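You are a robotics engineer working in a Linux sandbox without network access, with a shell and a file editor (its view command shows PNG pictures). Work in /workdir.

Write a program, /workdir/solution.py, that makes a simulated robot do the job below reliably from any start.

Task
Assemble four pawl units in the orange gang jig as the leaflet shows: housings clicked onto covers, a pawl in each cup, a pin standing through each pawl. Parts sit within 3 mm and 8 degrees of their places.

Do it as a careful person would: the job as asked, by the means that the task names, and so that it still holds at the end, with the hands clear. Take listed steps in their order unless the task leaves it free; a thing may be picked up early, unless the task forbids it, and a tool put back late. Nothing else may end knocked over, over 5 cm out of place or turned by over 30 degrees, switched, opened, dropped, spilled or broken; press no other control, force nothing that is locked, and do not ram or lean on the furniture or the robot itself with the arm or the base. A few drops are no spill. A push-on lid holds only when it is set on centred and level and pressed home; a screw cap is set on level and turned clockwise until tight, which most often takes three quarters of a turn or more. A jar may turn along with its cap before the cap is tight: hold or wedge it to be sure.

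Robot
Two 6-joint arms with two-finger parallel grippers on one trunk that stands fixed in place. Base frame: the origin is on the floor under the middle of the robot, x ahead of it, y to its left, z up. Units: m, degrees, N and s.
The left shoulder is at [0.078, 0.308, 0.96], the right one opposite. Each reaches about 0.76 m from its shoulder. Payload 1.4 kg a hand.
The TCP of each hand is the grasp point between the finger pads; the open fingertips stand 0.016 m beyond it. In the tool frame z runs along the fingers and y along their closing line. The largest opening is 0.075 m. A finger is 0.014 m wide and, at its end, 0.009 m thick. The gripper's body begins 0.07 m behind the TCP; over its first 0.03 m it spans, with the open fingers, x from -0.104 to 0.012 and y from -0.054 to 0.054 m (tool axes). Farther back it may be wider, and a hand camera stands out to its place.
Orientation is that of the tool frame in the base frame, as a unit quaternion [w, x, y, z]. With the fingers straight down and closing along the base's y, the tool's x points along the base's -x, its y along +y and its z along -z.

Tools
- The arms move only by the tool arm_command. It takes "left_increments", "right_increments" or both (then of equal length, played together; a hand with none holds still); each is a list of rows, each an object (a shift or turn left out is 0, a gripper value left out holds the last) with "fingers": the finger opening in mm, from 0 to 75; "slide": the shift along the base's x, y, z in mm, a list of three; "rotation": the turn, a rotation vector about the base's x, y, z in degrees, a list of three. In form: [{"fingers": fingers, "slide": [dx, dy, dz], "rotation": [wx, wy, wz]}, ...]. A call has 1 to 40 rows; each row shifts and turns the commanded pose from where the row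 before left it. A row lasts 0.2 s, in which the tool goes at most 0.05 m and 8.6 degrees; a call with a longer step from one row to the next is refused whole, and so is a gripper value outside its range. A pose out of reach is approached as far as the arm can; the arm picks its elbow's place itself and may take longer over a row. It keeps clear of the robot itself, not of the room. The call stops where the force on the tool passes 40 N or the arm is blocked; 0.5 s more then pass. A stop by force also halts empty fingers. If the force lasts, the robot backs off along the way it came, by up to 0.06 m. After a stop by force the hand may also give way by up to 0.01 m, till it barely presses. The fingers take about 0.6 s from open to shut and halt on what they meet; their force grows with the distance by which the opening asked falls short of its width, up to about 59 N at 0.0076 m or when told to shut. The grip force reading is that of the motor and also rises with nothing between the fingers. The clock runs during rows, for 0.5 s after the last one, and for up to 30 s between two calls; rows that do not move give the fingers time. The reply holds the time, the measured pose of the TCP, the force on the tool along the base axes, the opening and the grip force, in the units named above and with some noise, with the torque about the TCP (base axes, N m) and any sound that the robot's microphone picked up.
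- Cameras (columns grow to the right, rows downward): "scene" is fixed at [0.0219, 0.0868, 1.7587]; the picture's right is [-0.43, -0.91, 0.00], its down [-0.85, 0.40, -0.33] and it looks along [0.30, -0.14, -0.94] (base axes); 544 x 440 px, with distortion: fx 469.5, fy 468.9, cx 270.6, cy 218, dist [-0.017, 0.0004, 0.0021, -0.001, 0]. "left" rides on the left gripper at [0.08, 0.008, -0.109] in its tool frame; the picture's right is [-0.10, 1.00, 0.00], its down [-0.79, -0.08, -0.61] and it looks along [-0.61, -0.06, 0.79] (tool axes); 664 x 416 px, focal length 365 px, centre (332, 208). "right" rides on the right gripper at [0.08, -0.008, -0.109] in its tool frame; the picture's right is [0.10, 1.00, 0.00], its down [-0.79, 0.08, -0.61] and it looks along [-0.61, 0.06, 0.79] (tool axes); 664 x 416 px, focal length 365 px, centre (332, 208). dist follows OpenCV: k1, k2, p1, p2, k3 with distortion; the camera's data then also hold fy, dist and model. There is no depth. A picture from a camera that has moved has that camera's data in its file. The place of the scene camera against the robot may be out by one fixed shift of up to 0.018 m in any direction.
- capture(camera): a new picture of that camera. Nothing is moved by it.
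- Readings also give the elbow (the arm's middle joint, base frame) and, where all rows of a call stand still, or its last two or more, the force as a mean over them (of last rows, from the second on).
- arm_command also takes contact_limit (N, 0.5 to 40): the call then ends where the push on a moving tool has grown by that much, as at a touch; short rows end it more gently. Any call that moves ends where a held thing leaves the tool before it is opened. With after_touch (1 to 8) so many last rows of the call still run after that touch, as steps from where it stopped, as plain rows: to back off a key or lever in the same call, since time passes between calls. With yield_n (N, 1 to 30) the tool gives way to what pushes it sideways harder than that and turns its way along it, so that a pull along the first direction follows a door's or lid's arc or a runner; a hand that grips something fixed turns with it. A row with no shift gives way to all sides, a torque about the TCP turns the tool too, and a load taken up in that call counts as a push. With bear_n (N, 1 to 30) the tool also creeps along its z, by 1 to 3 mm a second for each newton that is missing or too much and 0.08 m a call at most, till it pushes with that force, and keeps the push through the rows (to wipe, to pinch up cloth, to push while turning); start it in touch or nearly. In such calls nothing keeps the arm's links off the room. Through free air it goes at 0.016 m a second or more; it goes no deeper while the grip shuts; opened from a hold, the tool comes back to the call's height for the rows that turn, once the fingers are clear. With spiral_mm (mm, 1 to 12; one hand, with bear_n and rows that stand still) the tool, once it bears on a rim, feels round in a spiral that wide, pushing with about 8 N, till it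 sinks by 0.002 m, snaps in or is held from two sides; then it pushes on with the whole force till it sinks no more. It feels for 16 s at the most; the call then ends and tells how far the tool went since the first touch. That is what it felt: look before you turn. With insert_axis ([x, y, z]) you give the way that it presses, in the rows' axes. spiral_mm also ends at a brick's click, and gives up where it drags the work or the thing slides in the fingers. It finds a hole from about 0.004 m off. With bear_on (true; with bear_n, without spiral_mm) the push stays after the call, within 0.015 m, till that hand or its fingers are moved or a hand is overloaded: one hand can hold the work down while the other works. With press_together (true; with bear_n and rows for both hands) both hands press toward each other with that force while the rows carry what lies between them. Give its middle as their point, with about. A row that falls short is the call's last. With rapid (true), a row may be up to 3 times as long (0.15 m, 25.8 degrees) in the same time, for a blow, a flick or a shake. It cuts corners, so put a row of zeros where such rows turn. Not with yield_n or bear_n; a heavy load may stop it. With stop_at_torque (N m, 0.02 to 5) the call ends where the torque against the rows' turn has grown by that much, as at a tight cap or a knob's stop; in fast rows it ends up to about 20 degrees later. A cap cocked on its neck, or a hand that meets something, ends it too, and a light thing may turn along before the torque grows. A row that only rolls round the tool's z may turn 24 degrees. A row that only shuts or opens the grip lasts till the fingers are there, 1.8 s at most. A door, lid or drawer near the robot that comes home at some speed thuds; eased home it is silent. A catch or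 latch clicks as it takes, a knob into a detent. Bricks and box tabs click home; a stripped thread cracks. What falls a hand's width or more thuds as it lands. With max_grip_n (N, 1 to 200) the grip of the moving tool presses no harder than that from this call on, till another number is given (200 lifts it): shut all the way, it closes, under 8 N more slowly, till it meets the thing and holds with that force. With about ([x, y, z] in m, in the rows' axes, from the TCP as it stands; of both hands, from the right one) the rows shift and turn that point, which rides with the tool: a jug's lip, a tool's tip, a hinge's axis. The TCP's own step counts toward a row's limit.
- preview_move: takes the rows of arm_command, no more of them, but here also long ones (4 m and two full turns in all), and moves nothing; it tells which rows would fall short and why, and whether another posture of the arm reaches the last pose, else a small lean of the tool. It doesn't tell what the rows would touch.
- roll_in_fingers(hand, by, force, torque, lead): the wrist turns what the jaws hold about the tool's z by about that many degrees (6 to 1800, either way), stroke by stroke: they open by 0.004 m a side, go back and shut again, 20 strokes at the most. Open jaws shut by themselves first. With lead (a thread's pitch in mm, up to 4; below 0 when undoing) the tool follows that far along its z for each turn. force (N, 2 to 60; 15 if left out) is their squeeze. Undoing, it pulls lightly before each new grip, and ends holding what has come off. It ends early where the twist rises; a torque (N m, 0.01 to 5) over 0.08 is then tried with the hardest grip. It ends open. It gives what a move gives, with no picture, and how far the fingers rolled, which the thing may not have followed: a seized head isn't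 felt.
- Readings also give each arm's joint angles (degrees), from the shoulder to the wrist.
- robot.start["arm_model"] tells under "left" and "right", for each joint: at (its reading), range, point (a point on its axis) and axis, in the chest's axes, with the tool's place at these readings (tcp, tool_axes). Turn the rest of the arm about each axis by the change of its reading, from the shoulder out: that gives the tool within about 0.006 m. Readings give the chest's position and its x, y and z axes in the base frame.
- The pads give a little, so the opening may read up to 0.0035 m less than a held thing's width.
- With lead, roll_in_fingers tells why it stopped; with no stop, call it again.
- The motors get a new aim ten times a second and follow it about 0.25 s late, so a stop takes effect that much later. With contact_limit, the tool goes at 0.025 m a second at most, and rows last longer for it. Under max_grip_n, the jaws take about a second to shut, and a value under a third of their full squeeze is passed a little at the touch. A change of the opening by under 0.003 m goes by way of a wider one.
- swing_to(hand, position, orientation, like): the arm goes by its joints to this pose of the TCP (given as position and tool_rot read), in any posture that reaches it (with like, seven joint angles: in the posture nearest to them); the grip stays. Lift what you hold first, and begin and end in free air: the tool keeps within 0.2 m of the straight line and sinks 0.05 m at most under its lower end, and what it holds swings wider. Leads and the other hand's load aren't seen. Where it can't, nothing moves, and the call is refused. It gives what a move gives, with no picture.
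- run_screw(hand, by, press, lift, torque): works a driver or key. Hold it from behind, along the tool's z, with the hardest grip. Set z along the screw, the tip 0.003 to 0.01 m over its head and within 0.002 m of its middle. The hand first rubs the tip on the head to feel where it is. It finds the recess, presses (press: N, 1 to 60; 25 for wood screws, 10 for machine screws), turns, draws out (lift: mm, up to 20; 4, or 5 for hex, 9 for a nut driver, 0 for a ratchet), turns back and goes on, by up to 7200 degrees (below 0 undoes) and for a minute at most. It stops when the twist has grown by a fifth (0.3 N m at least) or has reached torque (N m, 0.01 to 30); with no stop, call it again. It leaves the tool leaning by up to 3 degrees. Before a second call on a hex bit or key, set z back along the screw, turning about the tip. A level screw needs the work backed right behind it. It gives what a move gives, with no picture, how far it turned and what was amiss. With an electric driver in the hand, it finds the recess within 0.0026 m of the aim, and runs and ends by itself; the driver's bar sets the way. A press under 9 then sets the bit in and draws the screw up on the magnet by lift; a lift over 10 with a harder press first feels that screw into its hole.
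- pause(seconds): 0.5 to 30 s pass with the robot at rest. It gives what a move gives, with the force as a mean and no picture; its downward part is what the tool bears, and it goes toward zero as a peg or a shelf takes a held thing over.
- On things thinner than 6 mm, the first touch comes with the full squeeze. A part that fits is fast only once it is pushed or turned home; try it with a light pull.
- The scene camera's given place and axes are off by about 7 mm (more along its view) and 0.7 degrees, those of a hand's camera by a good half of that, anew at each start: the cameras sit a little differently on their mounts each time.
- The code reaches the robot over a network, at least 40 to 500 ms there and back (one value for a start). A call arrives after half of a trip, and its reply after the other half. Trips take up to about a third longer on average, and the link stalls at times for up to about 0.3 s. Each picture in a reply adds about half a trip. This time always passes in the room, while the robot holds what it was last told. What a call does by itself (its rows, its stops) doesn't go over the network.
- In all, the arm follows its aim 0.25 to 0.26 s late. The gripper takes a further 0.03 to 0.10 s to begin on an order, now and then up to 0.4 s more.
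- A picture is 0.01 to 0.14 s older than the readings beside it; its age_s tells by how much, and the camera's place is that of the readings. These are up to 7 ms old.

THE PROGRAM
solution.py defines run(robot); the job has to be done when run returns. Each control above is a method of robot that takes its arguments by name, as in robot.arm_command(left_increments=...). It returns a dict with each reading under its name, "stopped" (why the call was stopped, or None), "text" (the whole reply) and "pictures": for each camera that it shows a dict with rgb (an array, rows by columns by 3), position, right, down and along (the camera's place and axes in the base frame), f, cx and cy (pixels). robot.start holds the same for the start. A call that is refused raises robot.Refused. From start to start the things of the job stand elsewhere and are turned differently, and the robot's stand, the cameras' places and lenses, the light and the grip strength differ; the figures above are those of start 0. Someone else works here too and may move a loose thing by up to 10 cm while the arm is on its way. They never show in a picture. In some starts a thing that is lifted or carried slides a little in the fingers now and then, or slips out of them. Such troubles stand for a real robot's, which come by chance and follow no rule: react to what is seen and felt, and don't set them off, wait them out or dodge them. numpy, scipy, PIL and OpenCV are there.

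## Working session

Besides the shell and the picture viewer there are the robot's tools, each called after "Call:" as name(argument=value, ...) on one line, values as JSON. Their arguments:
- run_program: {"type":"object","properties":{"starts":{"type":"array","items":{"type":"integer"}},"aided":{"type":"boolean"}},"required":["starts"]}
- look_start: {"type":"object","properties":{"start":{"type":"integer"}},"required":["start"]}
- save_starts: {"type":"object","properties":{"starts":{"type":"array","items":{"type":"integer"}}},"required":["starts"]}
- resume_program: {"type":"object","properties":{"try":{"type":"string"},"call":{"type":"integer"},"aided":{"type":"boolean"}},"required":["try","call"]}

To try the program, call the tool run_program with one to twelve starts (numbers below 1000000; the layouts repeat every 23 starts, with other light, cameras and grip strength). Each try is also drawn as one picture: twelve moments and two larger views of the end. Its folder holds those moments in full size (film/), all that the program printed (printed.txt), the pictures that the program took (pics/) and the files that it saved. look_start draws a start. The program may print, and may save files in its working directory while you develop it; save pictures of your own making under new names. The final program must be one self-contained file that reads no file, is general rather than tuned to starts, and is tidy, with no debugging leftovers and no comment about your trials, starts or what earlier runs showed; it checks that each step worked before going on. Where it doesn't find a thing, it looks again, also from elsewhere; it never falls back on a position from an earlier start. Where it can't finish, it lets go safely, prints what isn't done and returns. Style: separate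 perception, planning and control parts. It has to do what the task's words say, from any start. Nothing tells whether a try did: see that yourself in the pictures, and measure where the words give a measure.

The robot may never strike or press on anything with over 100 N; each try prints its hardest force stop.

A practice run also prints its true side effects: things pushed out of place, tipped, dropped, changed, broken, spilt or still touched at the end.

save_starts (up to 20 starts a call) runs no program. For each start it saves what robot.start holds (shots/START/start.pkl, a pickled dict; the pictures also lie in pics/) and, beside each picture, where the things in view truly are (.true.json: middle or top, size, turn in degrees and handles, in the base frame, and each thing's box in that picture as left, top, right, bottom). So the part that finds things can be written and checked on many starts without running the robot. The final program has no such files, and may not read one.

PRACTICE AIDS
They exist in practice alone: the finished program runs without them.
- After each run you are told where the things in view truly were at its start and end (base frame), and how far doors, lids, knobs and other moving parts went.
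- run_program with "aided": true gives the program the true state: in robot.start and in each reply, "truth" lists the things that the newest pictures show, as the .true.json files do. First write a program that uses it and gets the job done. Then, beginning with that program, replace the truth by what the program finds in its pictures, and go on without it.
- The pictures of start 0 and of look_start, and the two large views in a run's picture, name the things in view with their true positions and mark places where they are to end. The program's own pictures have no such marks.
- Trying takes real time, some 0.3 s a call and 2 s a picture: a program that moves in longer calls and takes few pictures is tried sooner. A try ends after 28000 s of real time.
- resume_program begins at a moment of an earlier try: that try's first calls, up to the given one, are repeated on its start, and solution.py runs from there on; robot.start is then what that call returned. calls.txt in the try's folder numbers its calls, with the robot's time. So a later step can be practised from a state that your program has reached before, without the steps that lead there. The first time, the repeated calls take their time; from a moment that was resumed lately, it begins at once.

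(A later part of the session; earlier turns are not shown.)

```bash
cd /workdir; cat src/e_scene.py
```

```text
class Scene:
    """All that is known of the table and of the two hands."""

    def __init__(self, start):
        self.belief, self.bodies, self.views = Belief(), [], []
        self.rigs = {side: Rig(self.belief, start, side) for side in SIDES}

    def all(self, *kinds):
        return [body for body in self.bodies if body.kind in kinds]

    def one(self, kind):
        return next(iter(self.all(kind)), None)

    def standing(self):
        return [body for body in self.bodies if not body.carrier]

    def others(self, view, body):
        """The bodies that may hide this one in a view, or show behind it."""
        carried = (view.rig.hand, view.rig.held) if body.carrier else ()
        return [other for other in (*carried, *self.standing()) if other not in (body, None) and other.kind != "leaflet"]

    def put(self, body, frame, noise, parents=()):
        """Gives a body a new pose, whose error hangs on those of the parents."""
        body.pose = frame
        self.belief.tie(body, noise, parents)
        if body not in self.bodies:
            self.bodies.append(body)

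    def put_on(self, body, support, relative, noise):
        self.put(body, support.pose @ relative, noise, [(support, adjoint(inv(relative)))])

    def put_seen(self, body, frame, view, noise):
        """Enters a body at the height of `frame` on the sight line from a view."""
        to_world = np.kron(np.eye(2), frame[:3, :3])
        ray = frame[:3, 3] - view.pose[:3, 3]
        level = np.diag([1.0, 1, 1, 0, 0, 1])
        level[:3, 2] -= ray / ray[2]
        self.put(body, frame, to_world.T @ noise @ to_world,
                 [(view, to_world.T @ level @ to_world @ adjoint(inv(frame) @ view.pose))])

    def forget(self, body):
        self.bodies.remove(body)
        self.belief.drop(body)

    def bench(self):
        """The near right and far left corner of the bench; a cautious guess while the rack is unknown."""
        rack = self.one("rack")
        return np.add(BENCH, rack.pose[:2, 3]) if rack else np.array([(300, -450), (900, 450)])

    def grab(self, rig, body, grasp):
        """Moves a body into the hand, whose pads have centred it and squared it up."""
        frame, pinch = inv(rig.camera()) @ body.pose @ grasp.pose @ inv(grasp.settled), grasp.pinch
        parents = [(node, -adjoint(inv(frame)) @ matrix) for node, matrix in rig.camera_parents()]
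        self.put(body, frame, np.zeros((6, 6)), [(body, np.eye(6)), *parents])
        body.carrier, rig.held, rig.grasp, rig.sureness = rig.side, body, grasp, 1.0
        self.stir(rig, (0.3, 2, 0.2), (2, 1.5, 2.5))
        self.belief.loosen(body, spread(0, (0, 0, 4 * (body.kind == "pawl"))))
        in_hand = inv(rig.hand.pose) @ body.pose
        closing = in_hand[1, :3]
        square = np.array([AHEAD, LEFT] if abs(closing[2]) > 0.7 else [UP])
        rows = np.vstack([np.r_[closing, np.cross(pinch, closing)], np.c_[0 * square, np.cross(square, closing)]])
        self.belief.measure([body, rig.hand], np.c_[rows, -rows @ adjoint(inv(in_hand))],
                            -np.r_[apply(in_hand, pinch)[1], square @ closing], [0.2] + [0.8 * DEG] * len(square))

    def stir(self, rig, shift, angle):
        """Allows that the held body has moved by so much, in the tool's axes, about where it is pinched."""
        body = rig.held
        lever = adjoint(pose(rig.grasp.pinch, (inv(body.pose) @ rig.hand.pose)[:3, :3]))
        self.belief.loosen(body, lever @ spread(shift, angle) @ lever.T)

    def let_go(self, rig, shift, angle):
        """Leaves the held body where the hand has it, give or take so much."""
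        body, rig.held = rig.held, None
        parents = [(node, adjoint(inv(body.pose)) @ matrix) for node, matrix in rig.camera_parents()]
        self.put(body, rig.camera() @ body.pose, spread(shift, angle), [(body, np.eye(6)), *parents])
        body.carrier = None

    def observe(self, side, picture):
        """Takes a picture in: first the fingers or what they hold, then all that stands in view."""
        rig = self.rigs[side]
        rig.follow(camera_pose(picture) @ inv(rig.mount))
        view = View(picture, rig)
        self.belief.tie(view, spread(0.1, 0.02), rig.camera_parents())
        self.views.append(view)
        if len(self.views) > 16:
            self.belief.drop(self.views.pop(0))
        if rig.held:
            self.track_load(view)
        else:
            self.track_hand(view)
        view.mask_out([body for body in (rig.hand, rig.held) if body])
        self.track(view, [body for body in self.standing() if worth_tracking(view, body)])
        return view

    def track(self, view, bodies):
        """Fits bodies to a view, leaving out those that the picture doesn't bear out."""
        while bodies:
            fit = Fit(self, [view], bodies)
            view.scores.update({body: (fit.shares[body], fit.lengths[body]) for body in bodies})
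            kept = [body for body in bodies if fit.shares[body] > body.least_share]
            if not any(fit.lengths[body] for body in bodies if body not in kept):
                fit.commit()
                break
            bodies = kept
        for body, (share, length) in view.scores.items():
            if length > (50 if body.small else 130):
                body.misses = body.misses + 1 if share < body.least_share else 0

    def track_hand(self, view):
        """Fits the fingers; while their place is open to doubt, from several starting points."""
        rig, hand = view.rig, view.rig.hand
        self.belief.fade(rig.bloom, np.r_[np.ones(len(CUES)), 0], 0.6)
        doubt = np.sqrt(np.diag(self.belief.of(hand))[:2])
        shifts = grid((-1, 0, 1), (-1, 0, 1)) * doubt if doubt.min() > 1 else np.zeros((1, 2))
        fit = max((Fit(self, [view], [hand], np.r_[np.zeros(6), shift]) for shift in shifts),
                  key=lambda fit: fit.shares[hand])
        view.scores[hand] = fit.shares[hand], fit.lengths[hand]
        if fit.shares[hand] > 0.62:
            fit.commit()

    def track_load(self, view):
        """Fits what the hand holds; where that fits badly, tries whether it has slid or turned in the fingers.

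        Only a pin's tip shows how it has swung, so that is tried whenever the tip should show.
        """
        rig, body = view.rig, view.rig.held
        start, cov, pinch = body.pose, self.belief.cov.copy(), pose(rig.grasp.pinch)
        closing = (inv(start) @ rig.hand.pose)[:3, 1]

        def tried(shift, spin=0, swing=0):
            body.pose, self.belief.cov = start, cov.copy()
            self.stir(rig, (shift, shift / 8, shift), (shift, 4 * shift, shift))
            body.pose = start @ pinch @ pose(rotation=rot(swing * DEG * closing) @ turn(UP, spin * DEG)) @ inv(pinch)
            self.belief.loosen(body, spread(0, (0, 0, 5 * shift * (body.kind == "pawl"))))
            fit = Fit(self, [view], [body])
            return fit.shares[body] - shift / 20 - abs(swing) / 300, fit, body.pose, self.belief.cov

        lowest = body.shape.points[Edges(view, body, self.others(view, body)).index, 2].min(initial=np.inf)
        trials = [tried(0)]
        if body.kind == "pin":
            trials += [tried(0.8, 0, swing) for swing in range(-18, 19, 6) if lowest < 3]
        else:
            if trials[0][0] < 0.9 * rig.sureness:
                trials.append(tried(0.7))
            if max(trial[0] for trial in trials) < max(0.75 * rig.sureness, 0.45):
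                spins = range(-45, 46, 15) if body.kind == "pawl" else [0]
                trials += [tried(1.5, spin, swing) for spin, swing in grid(spins, (-16, 0, 16))]
        length = trials[0][1].lengths[body]
        _, fit, frame, best_cov = max(trials, key=lambda trial: (trial[0] - 0.3) * min(trial[1].lengths[body], length))
        view.scores[body] = fit.shares[body], fit.lengths[body]
        body.pose, self.belief.cov = start, cov
        if fit.shares[body] > 0.45:
            body.pose, self.belief.cov = frame, best_cov
            fit.commit()
            rig.sureness = (rig.sureness + fit.shares[body]) / 2

    def adopt(self, views, guesses, least_share, least_length):
        """Enters the best of some guesses (kind, pose, noise) at one new body, if the views bear it out."""
        def tried(kind, frame, noise):
            body = Body(kind, frame)
            self.put_seen(body, frame, views[-1], noise)
            return body, Fit(self, views, [body])

        merits = []
        for guess in guesses:
            body, fit = tried(*guess)
            good = fit.shares[body] > least_share and fit.lengths[body] > least_length
            merits.append(good * fit.shares[body] * fit.lengths[body] ** 0.25)
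            self.forget(body)
        if max(merits, default=0) == 0:
            return None
        body, fit = tried(*guesses[np.argmax(merits)])
        fit.commit()
        views[-1].scores[body] = fit.shares[body], fit.lengths[body]
        return body


def worth_tracking(view, body):
    middle = apply(inv(view.pose), body.middle)
    reach = 260 if body.small else 520
    return body.kind != "leaflet" and not body.buried and 20 < middle[2] and np.linalg.norm(middle) < reach + body.shape.radius \
        and view.inside(view.pixels(middle), -body.shape.radius * view.focal / middle[2])


def outline_field(views, material, height, cell):
    """The directions in which a material begins, on a level plane, and the plane's points."""
    xs, ys = np.arange(130, 860, cell), np.arange(-680, 680, cell)
    points = np.stack([*np.meshgrid(xs, ys, indexing="ij"), np.full((len(xs), len(ys)), height)], -1)
    total, count = 0, 0
    for view in views:
        pixels = view.project(points)
        seen = view.shows(pixels) & (np.linalg.norm(points - view.pose[:3, 3], axis=-1) < 640)
        level = sample(view.material(material), pixels)
        slope = np.stack([ndimage.gaussian_filter(level, 1.2, order=order) for order in ((1, 0), (0, 1))], -1)
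        total = total + slope / (np.linalg.norm(slope, axis=-1, keepdims=True) + 0.04) * seen[..., None]
        count = count + seen
    return (total / np.maximum(count, 1)[..., None]).astype(np.float32), points


def find_outlines(views, kind, material, height, cell, yaws, least):
    """Yields places where the pictures show a shape's outline, best first, each as its likeliest poses."""
    field, points = outline_field(views, material, height, cell)
    shape = shape_of(kind)
    rim = shape.rim & (shape.cues == material) & (np.abs(shape.points[:, 2] - height) < 7)
    half = int(np.linalg.norm(shape.points[rim, :2], axis=1).max() / cell) + 2
    padded, scores = np.pad(field, ((half, half), (half, half), (0, 0))), []
    for rotation in turn(UP, yaws * DEG):
        stencil = np.zeros((2 * half + 1, 2 * half + 1, 2), np.float32)
        cells = np.round(shape.points[rim] @ rotation[:2].T / cell).astype(int) + half
        np.add.at(stencil, tuple(cells.T), -shape.first[rim] @ rotation[:2].T * shape.length[rim, None])
        scores.append(cv2.matchTemplate(padded, stencil, cv2.TM_CCORR) / shape.length[rim].sum())
    scores = np.array(scores)
    for _ in range(6):
        if scores.max() < least:
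            return
        place = np.unravel_index(scores.argmax(), scores.shape)[1:]
        near = np.linalg.norm(points - points[place], axis=-1) < 45
        local, frames = scores[:, near], []
        for _ in range(2):
            k, cell_index = np.unravel_index(local.argmax(), local.shape)
            frames.append(flat_pose(*points[near][cell_index, :2], 0, yaws[k]))
            local[np.abs((yaws - yaws[k] + 180) % 360 - 180) < 25] = -1
        scores[:, near] = -1
        yield frames


def is_taken(scene, point, margin):
    """Whether a point on the table lies near the middle of a known shell, or under a fixture."""
    return any(np.linalg.norm((body.middle - point)[:2]) < 45 for body in scene.all("cover", "housing")
               if not body.carrier) or \
        any(body.shape.distance(apply(inv(body.pose), point)) < margin
            for body in scene.all("jig", "strip", "rack", "leaflet"))


def discover(scene, view):
    """Looks in one view for the fixtures, covers and housings that are still unknown."""
    def on_table(shift, angle):
        return spread((shift, shift, 0.2), (0.15, 0.15, angle))

    if not scene.one("jig"):
        for frames in find_outlines([view], "jig", "orange", PLATE, 6, np.arange(-45, 45, 5), 0.4):
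            guesses = [("jig", frames[0] @ flat_pose(0, 0, 0, yaw), on_table(6, 3)) for yaw in (0, 90, 180, 270)]
            if scene.adopt([view], guesses, 0.6, 900):
                break
    if not (scene.one("strip") and scene.one("rack")):
        for frames in find_outlines([view], "strip", "blue", 7, 3, np.arange(-90, 90, 4), 0.55):
            if not is_taken(scene, frames[0][:3, 3], 30):
                scene.adopt([view], [(kind, frames[0], on_table(4, 3)) for kind in ("strip", "rack")
                                     if not scene.one(kind)], 0.6, 200)
    if len(scene.all("cover", "housing")) < 2 * len(STATIONS):
        for like, height, least in (("cover", 17, 0.55), ("housing", 9, 0.3)):
            for frames in find_outlines([view], like, "white", height, 2.5, np.arange(-180, 180, 10), least):
                if not is_taken(scene, frames[0][:3, 3], 15):
                    scene.adopt([view], [(kind, frame, on_table(4, 6))
                                         for kind in ("cover", "housing") for frame in frames], 0.65, 130)


def discover_leaflet(scene, views):
    for frames in find_outlines(views, "leaflet", "white", 1, 5, np.arange(-30, 31, 3), 0.35):
        if frames[0][0, 3] > 450:
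            scene.put(Body("leaflet", frames[0]), frames[0], spread(5, 2))
            return
```

```bash
cd /workdir; cat src/f_small.py src/h_arm.py src/i_job.py
```

```text
def dark_spots(scene, views, centre, reach):
    """Points around `centre` that look dark in every view that shows them, likeliest first."""
    points = np.stack(np.meshgrid(*(centre[k] + np.arange(-reach, reach, 2.0) for k in (0, 1)),
                                  centre[2] + np.arange(-6, 11, 4), indexing="ij"), -1)
    points = points.reshape(len(points), -1, 3)
    votes, count = 0, 0
    for view in views:
        pixels = view.project(points)
        seen = view.shows(pixels)
        votes = votes + seen * np.log(sample(cv2.GaussianBlur(view.material("grey"), (0, 0), 5), pixels) + 0.05)
        count = count + seen
    darkness = np.exp(votes / np.maximum(count, 1)) * (count >= 2)
    points, darkness = points[darkness > 0.45], darkness[darkness > 0.45]
    for body in scene.standing():
        local = apply(inv(body.pose), points)
        if body.kind in ("strip", "rack"):
            darkness[np.hypot(local[:, 0] - BOLT[0], np.abs(local[:, 1]) - BOLT[1]) < 5] = 0
        else:
            distances = body.shape.distance(local)
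            darkness *= (distances > (5 if body.kind == "pawl" else 1)) * np.where(distances < 12, 0.6, 1)
    while darkness.any():
        spot = points[darkness.argmax()]
        darkness[np.linalg.norm(points - spot, axis=1) < 9] = 0
        yield spot


def tangent_planes(view, spot):
    """Outward normals of the planes through the camera that touch the dark blob at a spot."""
    centre, radius = view.project(spot), 14 * view.focal / apply(inv(view.pose), spot)[2]
    rows, columns = np.indices(view.clear.shape)
    near = np.hypot(columns - centre[0], rows - centre[1]) < radius
    labels = ndimage.label(near & view.clear & (view.material("grey") > 0.5))[0]
    label = view.shows(centre) and labels[int(centre[1]), int(centre[0])]
    if not label:
        return np.zeros((0, 3))
    blob, directions = np.argwhere(labels == label)[:, ::-1], circle(0, 0, 1)
    touches = blob[(blob @ directions.T).argmax(0)] + 0.5 * directions
    normals = np.c_[directions, -((touches - view.centre) * directions).sum(1) / view.focal]
    return unit(normals[view.shows(touches + 2 * directions)]) @ view.pose[:3, :3].T


@functools.cache
def all_rotations():
    heights = np.linspace(1, -1, 330)
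    leans = turn(UP, 2.39996 * np.arange(330)) @ turn(LEFT, np.arccos(heights))
    return (leans[:, None] @ turn(UP, np.arange(0, 360, 10) * DEG)).reshape(-1, 3, 3)


def pawl_poses(views, spot, count=7):
    """The distinct poses of a pawl whose silhouettes best fill the dark blobs at a spot."""
    planes = [tangent_planes(view, spot) for view in views]
    if sum(len(normals) > 10 for normals in planes) < 2:
        return []
    normals = np.vstack(planes)
    levels = np.concatenate([own @ (view.pose[:3, 3] - spot) for own, view in zip(planes, views)])
    rotations, corners = all_rotations(), shape_of("pawl").corners
    corners = corners[ConvexHull(corners).vertices]
    gaps = levels - functools.reduce(np.maximum, (rotations @ corner @ normals.T for corner in corners))
    rows, weights = np.c_[normals, np.ones(len(normals))], np.ones_like(gaps)
    for _ in range(3):
        normal_matrix = (weights @ (rows[:, :, None] * rows[:, None]).reshape(-1, 16)).reshape(-1, 4, 4)
        shifts = np.linalg.solve(normal_matrix + np.diag([0.01, 0.01, 0.01, 5]), ((weights * gaps) @ rows)[..., None])
        weights = 1 / (1 + (gaps - shifts[..., 0] @ rows.T) ** 2 / 0.5)
    merit, frames = weights.mean(1), []
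    while len(frames) < count and merit.max() > 0.55:
        best = merit.argmax()
        frames.append(pose(spot + shifts[best, :3, 0], rotations[best]))
        merit[(rotations * rotations[best]).sum((1, 2)) > 1 + 2 * np.cos(30 * DEG)] = 0
    return frames


def discover_pawls(scene, views, centre, reach):
    """Enters the unknown pawls that some close views show around a point."""
    if len(views) < 2:
        return []
    found = []
    for spot in itertools.islice(dark_spots(scene, views, centre, reach), 14):
        if len(scene.all("pawl")) >= len(STATIONS) or any(np.linalg.norm(p.middle - spot) < 11 for p in found):
            continue
        rough = scene.adopt(views, [("pawl", frame, spread(1, 7)) for frame in pawl_poses(views, spot)], 0.45, 100)
        if rough:
            scene.forget(rough)
            pawl = scene.adopt(views, [("pawl", rough.pose @ flat_pose(0, 0, 0, spin), spread(0.8, 7))
                                       for spin in (0, 120, 240)], 0.7, 100)
            if pawl and any(np.linalg.norm(p.middle - pawl.middle) < 6 for p in scene.all("pawl") if p is not pawl):
                scene.forget(pawl)
            elif pawl:
                settle_flat(scene, pawl)
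                found.append(pawl)
    return found


def discover_pins(scene, views):
    """Enters the unknown pins that some close views show standing in the rack."""
    for frame in scene.one("rack").pose @ pose(grid([0], SLOTS, [RACK_FLOOR])):
        if views and all(apart(pin.pose, frame)[0] > 10 for pin in scene.all("pin")):
            scene.adopt(views, [("pin", frame, spread(0.4, (1.5, 1.5, 0)))], 0.3, 40)


def dropped_poses(kind, frame, seat):
    """Groups of guesses, likelier first, at how a part has come to rest that was let go at `frame` over its seat."""
    relative = inv(seat) @ frame
    x, y, yaw = *relative[:2, 3], yaw_of(relative)
    leans = [turn(UP, way * DEG) @ turn(LEFT, lean * DEG) @ turn(UP, (yaw - way) * DEG)
             for way, lean in grid(range(0, 360, 30), (16, 33))]
    if kind == "pawl":
        corners = shape_of(kind).corners
        groups = [[flat_pose(x / 2, y / 2, 0, yaw + spin) for spin in (0, -14, 14)],
                  [flat_pose(0, 0, 0, yaw + spin) for spin in range(0, 360, 20)]
                  + [pose(-2 * lean[:, 2] * (1, 1, 0) - (corners @ lean[2]).min() * UP, lean) for lean in leans]]
    elif kind == "pin":
        floor = SEATS["pawl"] - SEATS["pin"]
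        groups = [[np.eye(4), flat_pose(x, y, floor)], [pose(floor * UP - 6 * lean[:, 2] * (1, 1, 0), lean) for lean in leans]]
    else:
        groups = [[relative, np.eye(4)], [flat_pose(x, y, z, yaw + spin) for z, spin in grid((0, 6, 12, 20), (-12, 0, 12))]]
    return [seat @ np.array(group) for group in groups]


def settle_flat(scene, body):
    """Takes a body that looks nearly level to be level, and one that is nearly on the table to be on it."""
    if tilt_of(body.pose) < 9:
        up = body.pose[2, :3]
        scene.belief.measure([body], np.eye(6)[3:5], np.cross(UP, up)[:2], np.full(2, DEG))
        if abs(body.pose[2, 3]) < 2:
            scene.belief.measure([body], np.r_[up, 0, 0, 0][None], -body.pose[2:3, 3], [0.15])


# ============================================================================
# Control
# ============================================================================

class Trouble(Exception):
    """A step did not work out; the job goes on from what is seen next."""


class Lag:
    """How far the joints rest behind their command.

    Its terms are an offset of the commanded pose as it is reckoned here, each joint's friction, and
    the friction's growth with load. The robot scatters each call's command anew.
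    """

    SCATTER = spread(0.55, 0.13)

    def __init__(self, chain):
        self.chain = chain
        self.terms = np.r_[np.zeros(6), 0.16, 0.18, 0.22, 0.22, 0.25, 0.2, 0, 0.024, np.zeros(4)] * DEG
        self.cov = np.diag(np.repeat([0, 0.06 * DEG, 0.008 * DEG], 6) ** 2)
        self.doubt(0.2, 0.05)

    def doubt(self, shift, angle):
        self.cov[:6, :6] += spread(shift, angle)

    def causes(self, joints, directions):
        return np.c_[np.linalg.inv(self.chain.jacobian(joints)), np.diag(directions),
                     np.diag(directions * np.abs(self.chain.loads(joints)))]

    def predict(self, joints, directions):
        """The lag of joints that have moved in the given directions; with none, the middle of their friction."""
        return self.causes(joints, directions) @ self.terms

    def learn(self, joints, steps, lags):
        """Takes in the lags of the joints that have clearly moved."""
        moved = np.abs(steps) > 0.5 * DEG
        causes = self.causes(joints, np.sign(steps))[moved]
        noise = causes[:, :6] @ self.SCATTER @ causes[:, :6].T + (0.08 * DEG) ** 2 * np.eye(len(causes))
        gain = self.cov @ causes.T @ np.linalg.inv(causes @ self.cov @ causes.T + noise)
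        self.terms += gain @ np.clip(lags[moved] - causes @ self.terms, -DEG, DEG)
        self.cov -= gain @ causes @ self.cov
        self.doubt(0.03, 0.01)


class Arm:
    """Moves one hand to true poses, making up for the soft joints."""

    SHOULDER, WRIST = 1, [3, 4]

    def __init__(self, robot, scene, side):
        self.robot, self.scene, self.side, self.rig = robot, scene, side, scene.rigs[side]
        self.aim = self.sent = tool_pose(robot.start, side)
        self.lag, self.parked, self.snaps, self.gripped = Lag(self.rig.chain), False, 0, 0.0

    def command(self, rows, **options):
        try:
            reply = self.robot.arm_command(**{self.side + "_increments": rows}, **options)
        except self.robot.Refused as refusal:
            self.aim = self.sent
            raise Trouble("a move was refused: %s" % refusal) from refusal
        self.sent = self.aim
        self.rig.read(reply)
        self.snaps += "snap" in reply["text"]
        if reply["stopped"] or "out of reach" in reply["text"]:
            self.aim = self.sent = tool_pose(reply, self.side)
            self.lag.doubt(3, 0.5)
            raise Trouble("the arm was stopped: %s" % (reply["stopped"] or "out of reach"))
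        return reply

    def lost_hold(self):
        return self.rig.width < max(self.gripped - 2.5, 0.9)

    def look(self):
        return self.scene.observe(self.side, self.robot.capture(camera=self.side)["pictures"][self.side])

    def aim_for(self, joints, directions):
        return self.rig.chain.forward(joints + self.lag.predict(joints, directions))

    def nudge(self, steps, rows=(), **options):
        """Moves some joints a little, and leaves the others in the middle of their friction."""
        self.command(self.rows_to(self.aim_for(self.rig.joints + steps, np.sign(steps))) + list(rows), **options)

    def fingers(self, width, **options):
        self.nudge(np.zeros(6), [{"fingers": float(width)}], **options)

    def path(self, end, straight, pace):
        """Postures from here to `end` that start and stop gently, at most `pace` millimetres apart."""
        chain, start = self.rig.chain, self.rig.joints
        first, last = chain.forward(start), chain.forward(end)
        for count in itertools.count(3):
            shares = np.sin(np.linspace(0, np.pi / 2, count + 1))[:, None] ** 2
            postures = start + shares * (end - start)
            if straight:
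                turns = Rotation.from_rotvec(shares * rotvec(inv(first) @ last)).as_matrix()
                line = chain.inverse(pose(first[:3, 3] + shares * (last - first)[:3, 3], first[:3, :3] @ turns))
                postures += np.nan_to_num(line - line[0] - shares * (line[-1] - line[0]))
            tools = chain.forward(postures)
            steps = inv(tools[:-1]) @ tools[1:]
            if np.linalg.norm(steps[:, :3, 3], axis=1).max() < pace \
                    and np.linalg.norm(rotvec(steps), axis=1).max() < min(7.2, pace / 3) * DEG:
                return postures[1:]

    def move(self, tool, straight=True, pace=15, touching=False):
        """Goes to a pose. A move that may end `touching` something tells nothing of the joints' lag."""
        chain, start, end = self.rig.chain, self.rig.joints, self.rig.posture(tool)
        if not chain.slack(end) > 0.5:
            raise Trouble("a pose is out of reach")
        directions = np.sign(end - start) * (np.abs(end - start) > 0.04 * DEG)
        rows = [row for posture in self.path(end, straight, pace)
                for row in self.rows_to(self.aim_for(posture, directions))]
        commanded, self.parked = end + self.lag.predict(end, directions), False
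        for first in range(0, len(rows), 39):
            reply = self.command(rows[first:first + 39] + [{}])
        if not touching:
            self.lag.learn(end, end - start, commanded - self.rig.joints)
        return reply

    def rows_to(self, aim):
        """Rows that take the commanded pose to a new one, in the robot's own smallest steps."""
        slide, rotation = (aim - self.aim)[:3, 3], rotvec(aim @ inv(self.aim)) / DEG
        count = int(max(np.linalg.norm(slide) / 49, np.linalg.norm(rotation) / 8.5)) + 1
        slide, rotation = np.round(slide / count, 1), np.round(rotation / count, 2)
        self.aim = pose(self.aim[:3, 3] + count * slide, rot(count * rotation * DEG) @ self.aim[:3, :3])
        return [{"slide": slide.tolist(), "rotation": rotation.tolist()} for _ in range(count)]

    def shift(self, offset, rows=1):
        """Shifts the commanded pose as it stands, so that each joint keeps its lag."""
        self.command([row for _ in range(rows) for row in self.rows_to(pose(offset / rows) @ self.aim)])

    def levers(self, point):
        """How far a point of the tool shifts with each joint."""
        return self.rig.chain.jacobian(self.rig.links(self.rig.joints), point)[:3]

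    def centre(self, target, point, across):
        """Turns the wrist till the shoulder alone would swing a point of the tool within `across` of a target."""
        tries = 0
        for _ in range(12):
            levers, miss = self.levers(point), target - apply(self.rig.tool(), point)
            wrist = np.linalg.solve(levers[:, [self.SHOULDER, *self.WRIST]], miss)[1:]
            offs = np.abs(wrist) * np.linalg.norm(levers[:, self.WRIST], axis=0)
            if np.linalg.norm(offs) < across or tries > 5:
                break
            steps, before = np.zeros(6), self.rig.joints
            steps[self.WRIST] = (offs > 0.6 * across) * (0.7 * wrist + 0.05 * DEG * tries * np.sign(wrist))
            self.nudge(steps)
            tries = 0 if (self.rig.joints - before) @ unit(steps) > 0.06 * DEG else tries + 1

    def swing(self, level, point, along):
        """Moves the shoulder alone till a point of the tool is within `along` of a level.

        Returns whether it got there; where something holds it up, it stays in light touch with that.
        """
        lead = 0.0
        for _ in range(14):
            miss = level - apply(self.rig.tool(), point)[2]
            if abs(miss) < along or lead > 3.5:
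                break
            self.nudge(np.eye(6)[self.SHOULDER] * (0.6 * miss + lead * np.sign(miss)) / self.levers(point)[2, self.SHOULDER])
            left = level - apply(self.rig.tool(), point)[2]
            lead = 0.0 if abs(left - miss) > 0.7 else lead + 0.25 + lead / 2
        return lead <= 3.5

    def creep(self, tool, point, across, along):
        """Brings a point of the tool to within `across` and `along` the vertical of where a pose has it.

        Each joint's friction makes a short move by all of them stray, so wrist and shoulder take
        turns. Returns whether nothing held the hand up.
        """
        target, centred = apply(tool, point), False
        for _ in range(10):
            height = apply(self.rig.tool(), point)[2] - target[2]
            if abs(height) < along + 0.3 * centred:
                if centred:
                    break
                self.centre(target + height * UP, point, across)
                centred = True
            else:
                drop = height / np.ceil(abs(height) / 3.5)
                if not centred:
                    self.centre(target + (height - drop / 2) * UP, point, max(across, 0.8))
                if not self.swing(target[2] + height - drop, point, along if drop == height else 1.5):
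                    return False
        return True

    def travel(self, tool, fingers=None):
        """Goes to a pose over and around whatever is in the way."""
        tools = plan_transit(self.scene, self.rig, tool)
        if tools is None:
            raise Trouble("no clear way was found")
        for waypoint in tools:
            far = np.linalg.norm((waypoint - self.rig.tool())[:2, 3]) > 10 or apart(waypoint, self.rig.tool())[1] > 5
            self.move(waypoint, not far, 42 if far else 25)
        if fingers is not None and abs(fingers - self.rig.width) > 1:
            self.fingers(fingers)

    def park(self):
        if not self.parked:
            self.travel(parking_pose(self.scene, self.rig))
            self.parked = True


class Lookout:
    """Takes the cameras to where they are needed, and finds things."""

    # The hand's yaw and tilt for a series of pictures from different directions.
    ANGLES = ((0, -10), (50, 10), (-50, 10), (0, 25), (85, -5), (-85, -5), (25, 0))

    def __init__(self, robot):
        self.scene = Scene(robot.start)
        self.arms = {side: Arm(robot, self.scene, side) for side in SIDES}
        self.leads, self.rounds = collections.defaultdict(list), 0

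    def use(self, side):
        """An arm, once the other one is out of its way."""
        for other in self.arms.values():
            if other.side != side:
                other.park()
        return self.arms[side]

    def view(self, target, distance, **wishes):
        """A picture of a point, by whichever arm can take it best; None if neither can."""
        plans = {side: plan_view(self.scene, rig, target, distance, **wishes) for side, rig in self.scene.rigs.items()}
        side = min(plans, key=lambda side: plans[side][0] + 3 * self.arms[side].parked
                   - self.scene.rigs[side].outward * target[1] / 100)
        return self.view_from(side, plans[side][1])

    def view_from(self, side, tool):
        if tool is None:
            return None
        arm = self.use(side)
        if plan_transit(self.scene, arm.rig, tool) is None:
            return None
        arm.travel(tool, fingers=75)
        return arm.look()

    def close_views(self, target, distance, count, first=0):
        """Pictures of a point from several directions."""
        views = []
        for yaw, tilt in np.roll(self.ANGLES, -first, 0)[:count]:
            seen_along = [unit(target - view.pose[:3, 3]) for view in views]
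            views += filter(None, [self.view(target, distance, yaw=yaw, tilt=tilt, avoid=seen_along)])
        return views

    def lacks(self, *kinds):
        return any(len(self.scene.all(kind)) < (len(STATIONS) if kind in PARTS else 1) for kind in kinds)

    def sweep(self, places, distance, yaw=0, kinds=None):
        """Looks at places (x, y to the arm's own side) with each arm; given kinds, only while one is lacking."""
        for side, rig in self.scene.rigs.items():
            for x, y in places:
                if kinds is None or self.lacks(*kinds):
                    target = np.array([x, rig.outward * y, 0])
                    view = self.view_from(side, plan_view(self.scene, rig, target, distance, rig.outward * yaw)[1])
                    if view:
                        discover(self.scene, view)

    def survey(self):
        """Finds the fixtures, covers and housings, and notes where the small parts should be."""
        scene = self.scene
        for arm in self.arms.values():
            discover(scene, arm.look())
        self.sweep(((340, 380), (340, 60), (480, 120), (500, 380), (660, 330), (660, 60)), 340)
        if not scene.one("leaflet"):
            discover_leaflet(scene, scene.views)
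        self.search_bench("jig", "strip", "rack", "cover", "housing")
        if self.lacks("jig", "strip", "rack"):
            raise Trouble("the jig, the pawls' strip or the pins' rack was not found")
        self.leads["pawl"] = [apply(scene.one("strip").pose, (-5, y, 10)) for y in (-40, 40)]
        for y in SLOTS:
            scene.put_on(Body("pin", None), scene.one("rack"), flat_pose(0, y, RACK_FLOOR), spread(0.3, (1.5, 1.5, 0)))

    def search_bench(self, *kinds):
        for yaw in (-40, 40):
            self.sweep(grid((300, 450, 600, 740), (0, 220, 440)), 280, yaw + 15 * (self.rounds % 3), kinds)

    def search_around(self, kind, place):
        if kind == "pawl":
            discover_pawls(self.scene, self.close_views(place, 185, 3, self.rounds), place, 110)
        elif kind == "pin":
            discover_pins(self.scene, self.close_views(place, 185, 2, self.rounds))
        else:
            for yaw, tilt in np.roll(self.ANGLES, -self.rounds, 0)[:3]:
                view = self.lacks(kind) and self.view(place * (1, 1, 0), 300, yaw=yaw, tilt=tilt)
                if view:
                    discover(self.scene, view)

    def search(self, kind, widely):
        """Looks for the unknown parts of a kind where they were last seen or should be, or else all over."""
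        leads, self.leads[kind] = self.leads[kind], []
        for place in leads:
            if self.lacks(kind):
                self.search_around(kind, place)
        if not (widely and self.lacks(kind)):
            return
        self.rounds += 1
        if kind == "pawl":
            strip, jig = self.scene.one("strip"), self.scene.one("jig")
            places = [*grid(range(290, 720, 140), range(-420, 600, 140), [10]), jig.pose[:3, 3] + 26 * UP]
            places.sort(key=lambda place: np.linalg.norm(place - [strip.middle, *leads][-1]))
            for place in [*leads, *apply(strip.pose, grid([0], SLOTS, [10])), *places]:
                if self.lacks(kind):
                    self.search_around(kind, place)
        elif kind == "pin":
            for place in apply(self.scene.one("rack").pose, grid([0], SLOTS, [20])):
                if self.lacks(kind):
                    self.search_around(kind, place)
        else:
            self.search_bench(kind)

    def lose(self, part):
        """Forgets a part, and notes where to look for it."""
        self.leads[part.kind].append(part.middle if part.middle[2] < 70 else part.middle * (1, 1, 0) + 10 * UP)
        self.scene.forget(part)

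    def check_doubts(self):
        """Has a good look at each loose part that the latest pictures did not show where it was."""
        for part in [part for part in self.scene.standing() if part.loose and part.misses > 1]:
            views = self.close_views(part.middle, 185 if part.small else 260, 2)
            if views and not any(view.scores.get(part, (0, 0))[0] > part.least_share + 0.1 for view in views):
                self.lose(part)
            part.misses = 0
```

```bash
cd /workdir; cat src/j_hands.py src/k_job.py
```

```text
class Handler:
    """Picks parts up and sets them down, steering by the hand's camera."""

    HOVER = {"cover": 45, "housing": 45, "pawl": 32, "pin": 32}
    GRIP = {"cover": 25, "housing": 30, "pawl": 25, "pin": 45}
    # Where a part is aimed on each try, in millimetres along and across the pads.
    SEARCH = ((0, 0), (0, 0), (0.9, 0), (-0.9, 0), (0, 0.7), (0, -0.7), (1.7, 0), (-1.7, 0), (0, 0))

    def __init__(self, lookout):
        self.lookout, self.scene = lookout, lookout.scene

    def watch(self, arm, touched=(), force=0.3):
        """Takes a picture, allowing that the load and the bodies that it may have touched have moved."""
        if arm.rig.held:
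            if arm.lost_hold():
                raise Trouble("the %s has left the fingers" % arm.rig.held.kind)
            self.scene.stir(arm.rig, force * np.array([0.3, 0.1, 0.3]), force * np.array([0.5, 1.5, 0.5]))
        for body in touched:
            self.scene.belief.loosen(body, force ** 2 * spread(0.6, (1.2, 1.2, 4 if body.small else 2)))
        return arm.look()

    def steer(self, arm, wanted, point, across, along, touched=()):
        """Brings a point of the tool to where `wanted`, the tool's pose by the newest picture, has it."""
        for _ in range(4):
            miss = apply(arm.rig.tool(), point) - apply(wanted(), point)
            if np.linalg.norm(miss[:2]) < across and abs(miss[2]) < along:
                return
            free = arm.creep(wanted(), point, 0.8 * across, 0.8 * along)
            self.watch(arm, touched)
            if not free:
                return

    def confirm(self, arm, part):
        """Takes a picture, which must show a part where it is thought to be."""
        share, length = arm.look().scores.get(part, (0, 0))
        if share < part.least_share and length > 30:
            self.lookout.lose(part)
            raise Trouble("a %s is not where it was" % part.kind)

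    def grip(self, part, move, suits=lambda rig: True):
        """Closes the hand on a part, and does so again while the grip is shallow or isn't one that `suits`."""
        arm = self.lookout.use(move.side)
        rig, opening = arm.rig, approach_width(move.grasp.width)

        def grasp(lift=0):
            return raised(part.pose @ move.grasp.pose, lift)

        arm.travel(grasp(self.HOVER[part.kind]), opening)
        self.confirm(arm, part)
        for last_try in (False, False, True):
            arm.move(grasp(12 if part.small else 18), pace=7)
            self.confirm(arm, part)
            arm.move(grasp(3 if part.small else 1.5), pace=7)
            arm.look()
            self.steer(arm, grasp, FINGERTIP * UP, *((1.3, 1.0) if part.small else (1.8, 1.6)))
            arm.fingers(0, max_grip_n=self.GRIP[part.kind])
            rig.unsettle(0.3)
            if rig.width > 1 and abs(rig.width - move.grasp.width + 1) < (2.2 if part.small else 3.5):
                self.scene.grab(rig, part, move.grasp)
                arm.gripped = rig.width
                self.watch(arm)
                shortfall = -(inv(move.grasp.settled) @ tool_for(rig, np.eye(4)))[2, 3]
                if last_try or shortfall < (2 if part.small else 3.5) and suits(rig):
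                    return arm
                self.scene.let_go(rig, 0.5, 2)
            self.scene.belief.loosen(part, spread(0.7, 2))
            arm.fingers(opening)
        raise Trouble("the fingers did not get hold of a %s" % part.kind)

    def lift(self, arm, height):
        for tool in drawn_back(arm.rig, arm.rig.tool(), (0, 5, 12, 25, 50), height)[:1]:
            arm.move(tool, pace=8)

    def pick(self, part, move, suits):
        arm = self.grip(part, move, suits)
        self.lift(arm, self.HOVER[part.kind])
        self.watch(arm)
        return arm

    def line_up(self, arm, place, across, touched):
        """Brings the load to the pose that `place` gives by the newest picture."""
        rig = arm.rig
        if np.any(np.greater(apart(tool_for(rig, place()), rig.tool()), (30, 15))):
            arm.travel(tool_for(rig, raised(place(), 22)))
            self.watch(arm, touched)
        for _ in range(2):
            arm.move(tool_for(rig, raised(place(), 1)), pace=7)
            self.watch(arm, touched)
            if np.all(np.less(apart(tool_for(rig, place()), rig.tool()), (5, 2.5))):
                break
        self.steer(arm, lambda: tool_for(rig, place()), foot_of(rig), across, 2, touched)

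    def sink(self, arm, place, across, touched):
        """Lowers the load to a pose, or till it touches, and looks."""
        rig = arm.rig
        if rig.held.small:
            arm.creep(tool_for(rig, place), foot_of(rig), across, 0.7)
        else:
            arm.move(tool_for(rig, raised(place, -1.5)), pace=4, touching=True)
        rig.unsettle(0.5)
        self.watch(arm, touched, 1)

    def aims(self, arm, tries):
        """Small shifts of a pose, one for each try."""
        for offset in self.SEARCH[:tries]:
            yield pose(arm.rig.tool()[:3, :2] @ offset * (1, 1, 0) * (1 if arm.rig.held.small else 1.5))

    def lower(self, arm, place, entry, across, play, touched=(), tries=6):
        """Lines the load up at the height `entry` over its place, and brings it down to within `play` of that."""
        for shift in self.aims(arm, tries):
            self.line_up(arm, lambda: shift @ raised(place(), entry), across, touched)
            self.sink(arm, shift @ place(), across, touched)
            height = (load_pose(arm.rig) - place())[2, 3]
            if height < play and tilt_of(inv(place()) @ load_pose(arm.rig)) < 8:
                return True
            self.lift(arm, max(entry - height, 0) + 6)
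            self.watch(arm, touched, 1)
        return False

    def thread(self, arm, place, pawl, housing):
        """Leads a pin through a pawl's bore, and with the pawl on into the hole in the cup's floor.

        The tip is first held on the camera's sight line to the bore, where it shows against the dark hub.
        """
        rig, mouth, touched = arm.rig, SEATS["pawl"] + PAWL_HEIGHT - SEATS["pin"], (pawl, housing)

        def bore(height):
            return pose(0.75 * (apply(pawl.pose, PAWL_HEIGHT * UP) - place()[:3, 3]) * (1, 1, 0) + height * UP) @ place()

        def foot():
            return (inv(place()) @ load_pose(rig))[:3, 3]

        def entered():
            return foot()[2] < mouth - 3 and np.hypot(*(load_pose(rig) - bore(0))[:2, 3]) < 2.6

        def at(frame):
            return tool_for(rig, shift @ frame)

        for attempt, shift in enumerate(self.aims(arm, len(self.SEARCH))):
            if not entered():
                eye = inv(rig.held.pose)[:3, 3]
                self.line_up(arm, lambda: bore(mouth) @ pose(4.5 * eye / eye[2]), 2.5, touched)
                self.steer(arm, lambda: at(bore(mouth + 2.8)), foot_of(rig), 0.8, 1.3, touched)
                self.sink(arm, shift @ bore(mouth - 5.5), 0.8, touched)
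            if entered():
                self.steer(arm, lambda: at(raised(place(), mouth - 6)), foot_of(rig), 0.7, 2.2, touched)
                self.sink(arm, shift @ raised(place(), -0.8), 0.7, touched)
                if foot()[2] < 3.6 and entered():
                    return True
            height = mouth - 6 if entered() and attempt % 3 < 2 else mouth + 4
            arm.creep(raised(rig.tool(), height - foot()[2]), foot_of(rig), 1.5, 1.2)
            self.watch(arm, touched, 1)
        return False

    def press(self, arm):
        """Bears down on the load, and harder as long as it hasn't snapped home."""
        rest, snaps = arm.aim, arm.snaps
        for needed, depth in ((True, 13), (True, 13), (False, 12), (False, 10)):
            if needed or arm.snaps == snaps:
                arm.shift(-depth * UP, 6)
        arm.shift((rest - arm.aim)[:3, 3], 4)

    def release(self, arm, stroke=np.zeros(3)):
        """Opens the hand, and draws it up and away, after a stroke if one is given."""
        rig, part = arm.rig, arm.rig.held
        self.scene.let_go(rig, 1, 3)
        arm.fingers(release_width(rig.grasp.width) + 2 * (part.kind == "pin"))
        rig.unsettle(0.3)
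        if stroke.any():
            arm.move(pose(stroke - 1.5 * UP) @ rig.tool(), pace=3, touching=True)
        self.lift(arm, self.HOVER[part.kind])

    def shove(self, pawl, stroke):
        arm, planned = self.lookout.use(stroke.side), pawl.middle

        def at(tool, lift=0):
            return pose(pawl.middle - planned + lift * UP) @ tool

        arm.travel(at(stroke.start, 30), 0)
        self.confirm(arm, pawl)
        arm.move(at(stroke.start, 3), pace=7)
        arm.look()
        self.steer(arm, lambda: at(stroke.start), stroke.edge, 2, 0.9)
        self.lookout.lose(pawl)
        arm.shift((stroke.end - stroke.start)[:3, 3], 8)
        self.lift(arm, 30)


class Job:
    """Builds the units in the leaflet's order: all covers, all housings, all pawls, all pins."""

    # How high over its seat a part is lined up, how exactly, and how near to the seat it must then come down.
    ENTRIES = {"cover": (24, 1.4, 2.5), "housing": (17, 1.2, 4), "pawl": (9.5, 0.7, 1.8)}
    # How far a part may end from its seat: sideways and in height (mm), in tilt and in yaw (degrees).
    TOLERANCES = {"cover": (2.6, 1.8, 4, 6.5), "housing": (2.6, 1.5, 4, 6.5), "pawl": (2.7, 1.6, 7, 5),
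                  "pin": (2.7, 2.6, 9, 360)}

    def __init__(self, robot):
        self.lookout = Lookout(robot)
        self.scene, self.handler = self.lookout.scene, Handler(self.lookout)
        self.units, self.twists = [{} for _ in STATIONS], collections.Counter()
        self.shunned, self.troubles = [], []

    def seat(self, kind, station):
        jig = self.scene.one("jig").pose
        if kind in ("cover", "housing"):
            return jig @ flat_pose(*STATIONS[station], SEATS[kind])
        housing = self.units[station]["housing"].pose
        return housing @ flat_pose(*CUP, SEATS[kind], yaw_of(inv(housing) @ jig) / 2)

    def faults(self, part, station):
        """Which of a part's tolerances it is out of at a station."""
        offset = inv(self.seat(part.kind, station)) @ part.pose
        errors = np.hypot(*offset[:2, 3]), offset[2, 3], tilt_of(offset), yaw_of(offset)
        return np.abs(errors) > self.TOLERANCES[part.kind]

    def open_stations(self, kind):
        """The stations that are ready for a part of this kind."""
        return [station for station, unit in enumerate(self.units) if set(unit) == set(PARTS[:PARTS.index(kind)])]

    def crooked_stations(self):
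        """The stations whose pawl sits well, but is turned wrongly."""
        return [station for station, unit in enumerate(self.units)
                if "pawl" in unit and self.faults(unit["pawl"], station)[3]]

    def loose(self, kind):
        return [part for part in self.scene.all(kind) if part.loose]

    def goals(self, part):
        """The ways to leave a part at a free station: (station, pose from the seat), pose and cost of each."""
        ways = [(np.eye(4), 0)]
        if part.kind == "pawl":
            ways = [(pose(drop * UP), (drop / 2.5) ** 2) for drop in (1, 1.8, 2.6, 3.4, 4.2)]
        elif part.kind == "pin":
            ways = [(flat_pose(0, 0, 0, yaw), 0) for yaw in range(0, 360, 15)]
        others = [other for other in self.loose(part.kind) if other is not part]
        rows = [((station, way), self.seat(part.kind, station) @ way, cost)
                for station in self.open_stations(part.kind) for way, cost in ways
                if all(apart(other.pose, self.seat(part.kind, station))[0] > 30 for other in others)]
        return [np.array([row[k] for row in rows], object if k == 0 else float) for k in range(3)]

    def fetch(self, kind):
        """Takes up a loose part and returns the arm and the planned move, or else shoves a pawl."""
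        jig = self.scene.one("jig")
        parts = sorted(self.loose(kind), key=lambda part: (part.middle[2] < 30, tilt_of(part.pose) > 12,
                                                           np.linalg.norm(part.middle - jig.middle)))
        for part in parts:
            _, places, costs = self.goals(part)
            move = len(places) and plan_move(self.scene, part, places, costs, self.shunned)
            if move:
                self.shunned.append((move.side, part.pose @ move.grasp.pose))
                return self.handler.pick(part, move, lambda rig: not move.direct or plan_release(
                    self.scene, rig, places, costs) is not None), move
        if kind == "pawl" and any(self.shove(part, swerves=range(0, 360, 30), depth=5.5) for part in parts):
            return None
        raise Trouble("no %s can be picked up" % kind)

    def shove(self, pawl, **how):
        stroke = plan_shove(self.scene, pawl, self.shunned, **how)
        if stroke:
            self.shunned.append((stroke.side, stroke.start))
            self.handler.shove(pawl, stroke)
        return bool(stroke)

    def set_down(self, arm, wanted=None):
        """Leaves the load at a place on the way, or at any spare place."""
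        part, place = arm.rig.held, plan_set_down(self.scene, arm.rig, wanted)
        if place is None:
            raise Trouble("there is no place to leave the %s" % part.kind)
        self.handler.lower(arm, lambda: place, *((13, 0.8, 3) if part.kind == "pin" else (6, 2.5, 4)), tries=3)
        self.handler.release(arm, stroke_after(place))
        if part.kind == "pawl":
            self.lookout.lose(part)
        else:
            arm.look()

    def insert(self, arm, station, way):
        """Brings the load into its seat; returns whether it got there."""
        kind, unit, snaps = arm.rig.held.kind, self.units[station], arm.snaps

        def place():
            return self.seat(kind, station) @ way

        if kind == "pin":
            return self.handler.thread(arm, place, unit["pawl"], unit["housing"])
        entry, across, play = self.ENTRIES[kind]
        for _ in range(3):
            if not self.handler.lower(arm, place, entry - way[2, 3], across, play, list(unit.values())[-1:]):
                return False
            if kind == "housing":
                self.handler.press(arm)
            if kind != "housing" or arm.snaps > snaps:
                return True
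            self.handler.lift(arm, entry)
            self.handler.watch(arm, unit.values(), 1)
        return False

    def deliver(self, arm, move):
        part = arm.rig.held
        labels, places, costs = self.goals(part)
        index = plan_release(self.scene, arm.rig, places, costs) if move.direct else None
        if index is None:
            return self.set_down(arm, None if move.direct else move.goal)
        station, way = labels[index]
        if not self.insert(arm, station, way):
            raise Trouble("a %s did not go into its place" % part.kind)
        self.handler.release(arm)
        self.units[station][part.kind] = part
        self.examine(station, arm)

    def find_again(self, part, seat, views):
        """Finds a part afresh at its seat, in the given pictures and in more from other sides; None if it isn't there."""
        noise = spread(0.7, (2, 2, 6)) if part.small else spread(1.5, 3)
        for count, group in zip((3, 5), dropped_poses(part.kind, part.pose, seat)):
            if part.small and len(views) < count:
                views += self.lookout.close_views(seat[:3, 3] + 12 * UP, 165, count - len(views), len(views))
            found = self.scene.adopt(views, [(part.kind, guess, noise) for guess in group],
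                                     *((0.68, 40) if part.kind == "pin" else (0.55, 60)))
            if found:
                return found
        return None

    def examine(self, station, arm=None):
        """Checks a station's latest part, and with a pin its pawl. A pawl counts as fitted however it is turned."""
        unit, views = self.units[station], []
        kinds = [kind for kind in ("pin", "pawl") if kind in unit] or [PARTS[len(unit) - 1]]
        for kind in kinds:
            part, seat = unit.pop(kind), self.seat(kind, station)
            self.scene.forget(part)
            if arm and not views:
                views.append(self.handler.watch(arm, [body for body in unit.values() if not body.buried], 1))
            found = self.find_again(part, seat, views)
            if "pin" in unit and not found:
                found = part
                self.scene.put(part, part.pose, spread(0.7, 3))
            if not found:
                self.lookout.leads[kind].append(seat[:3, 3])
            elif "pin" in unit or not self.faults(found, station)[:3 if found.small else 4].any():
                unit[kind], found.loose = found, False
        if "housing" in unit:
            unit["cover"].buried = True
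        for kind in set(kinds) - set(unit):
            raise Trouble("a %s does not sit well" % kind)

    def twist(self, station):
        """Turns a pawl right in its cup."""
        def righted(frame):
            return frame @ flat_pose(0, 0, 0, -yaw_of(inv(self.seat("pawl", station)) @ frame))

        pawl = self.units[station]["pawl"]
        self.twists[station] += 1
        start = raised(pawl.pose, 1)
        move = Router(self.scene, pawl, start, [righted(start)], 0, (), self.shunned).first_move()
        if not move:
            raise Trouble("a pawl cannot be turned in its cup")
        self.shunned.append((move.side, start @ move.grasp.pose))
        arm = self.handler.grip(pawl, move)
        try:
            arm.move(tool_for(arm.rig, righted(load_pose(arm.rig))), touching=True)
        finally:
            self.handler.release(arm)
        self.examine(station, arm)

    def recover(self):
        """Frees both hands: a part that has slipped out is given up for lost, one that is still held is set down."""
        for arm in self.lookout.arms.values():
            rig, part = arm.rig, arm.rig.held
            if part:
                arm.command([{}] * 4)
            if part and arm.lost_hold():
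                self.scene.let_go(rig, 1, 3)
                self.lookout.lose(part)
            if not rig.held and rig.tool()[2, 3] < 100:
                arm.fingers(min(75, rig.width + 6))
            if rig.tool()[2, 3] < 100:
                self.handler.lift(arm, 40)
            if rig.held:
                self.handler.watch(arm, force=2)
                self.set_down(arm)

    def advance(self, kind):
        """Takes one step toward a part of this kind at each station; returns whether there was one to take."""
        patience = 9 if all("pin" in unit for unit in self.units) else 3
        crooked = [station for station in self.crooked_stations() if self.twists[station] < patience]
        if any(rig.held for rig in self.scene.rigs.values()):
            self.recover()
        elif crooked:
            self.twist(crooked[0])
        elif self.open_stations(kind):
            self.lookout.check_doubts()
            for other in PARTS[:max(2, PARTS.index(kind) + 1)]:
                self.lookout.search(other, widely=other == kind and not self.loose(kind))
            fetched = self.fetch(kind)
            if fetched:
                self.deliver(*fetched)
        else:
            return False
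        return True

    def repeat(self, step, tries):
        """Repeats a step for as long as it returns true or runs into trouble, but so many times at most."""
        for _ in range(tries):
            try:
                if not step():
                    return
            except Trouble as trouble:
                if str(trouble) not in self.troubles[-2:]:
                    print("Trouble: %s." % trouble)
                self.troubles.append(str(trouble))
                if step != self.recover:
                    self.repeat(self.recover, 3)

    def assemble(self):
        for kind in PARTS:
            self.repeat(functools.partial(self.advance, kind), 24)

    def report(self):
        for station, unit in enumerate(self.units):
            missing = [kind for kind in PARTS if kind not in unit]
            if missing:
                print("Not done: station %d lacks its %s." % (station + 1, ", ".join(missing)))
        for station in self.crooked_stations():
            print("Not done: the pawl at station %d is turned wrongly." % (station + 1))

    def run(self):
        self.repeat(self.lookout.survey, 3)
        if not self.lookout.lacks("jig", "strip", "rack"):
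            self.assemble()
            for station, unit in enumerate(self.units):
                if "pin" in unit:
                    self.repeat(functools.partial(self.examine, station), 1)
            self.assemble()
        self.repeat(self.recover, 3)
        for arm in self.lookout.arms.values():
            self.repeat(arm.park, 3)
        self.report()


def run(robot):
    Job(robot).run()
```

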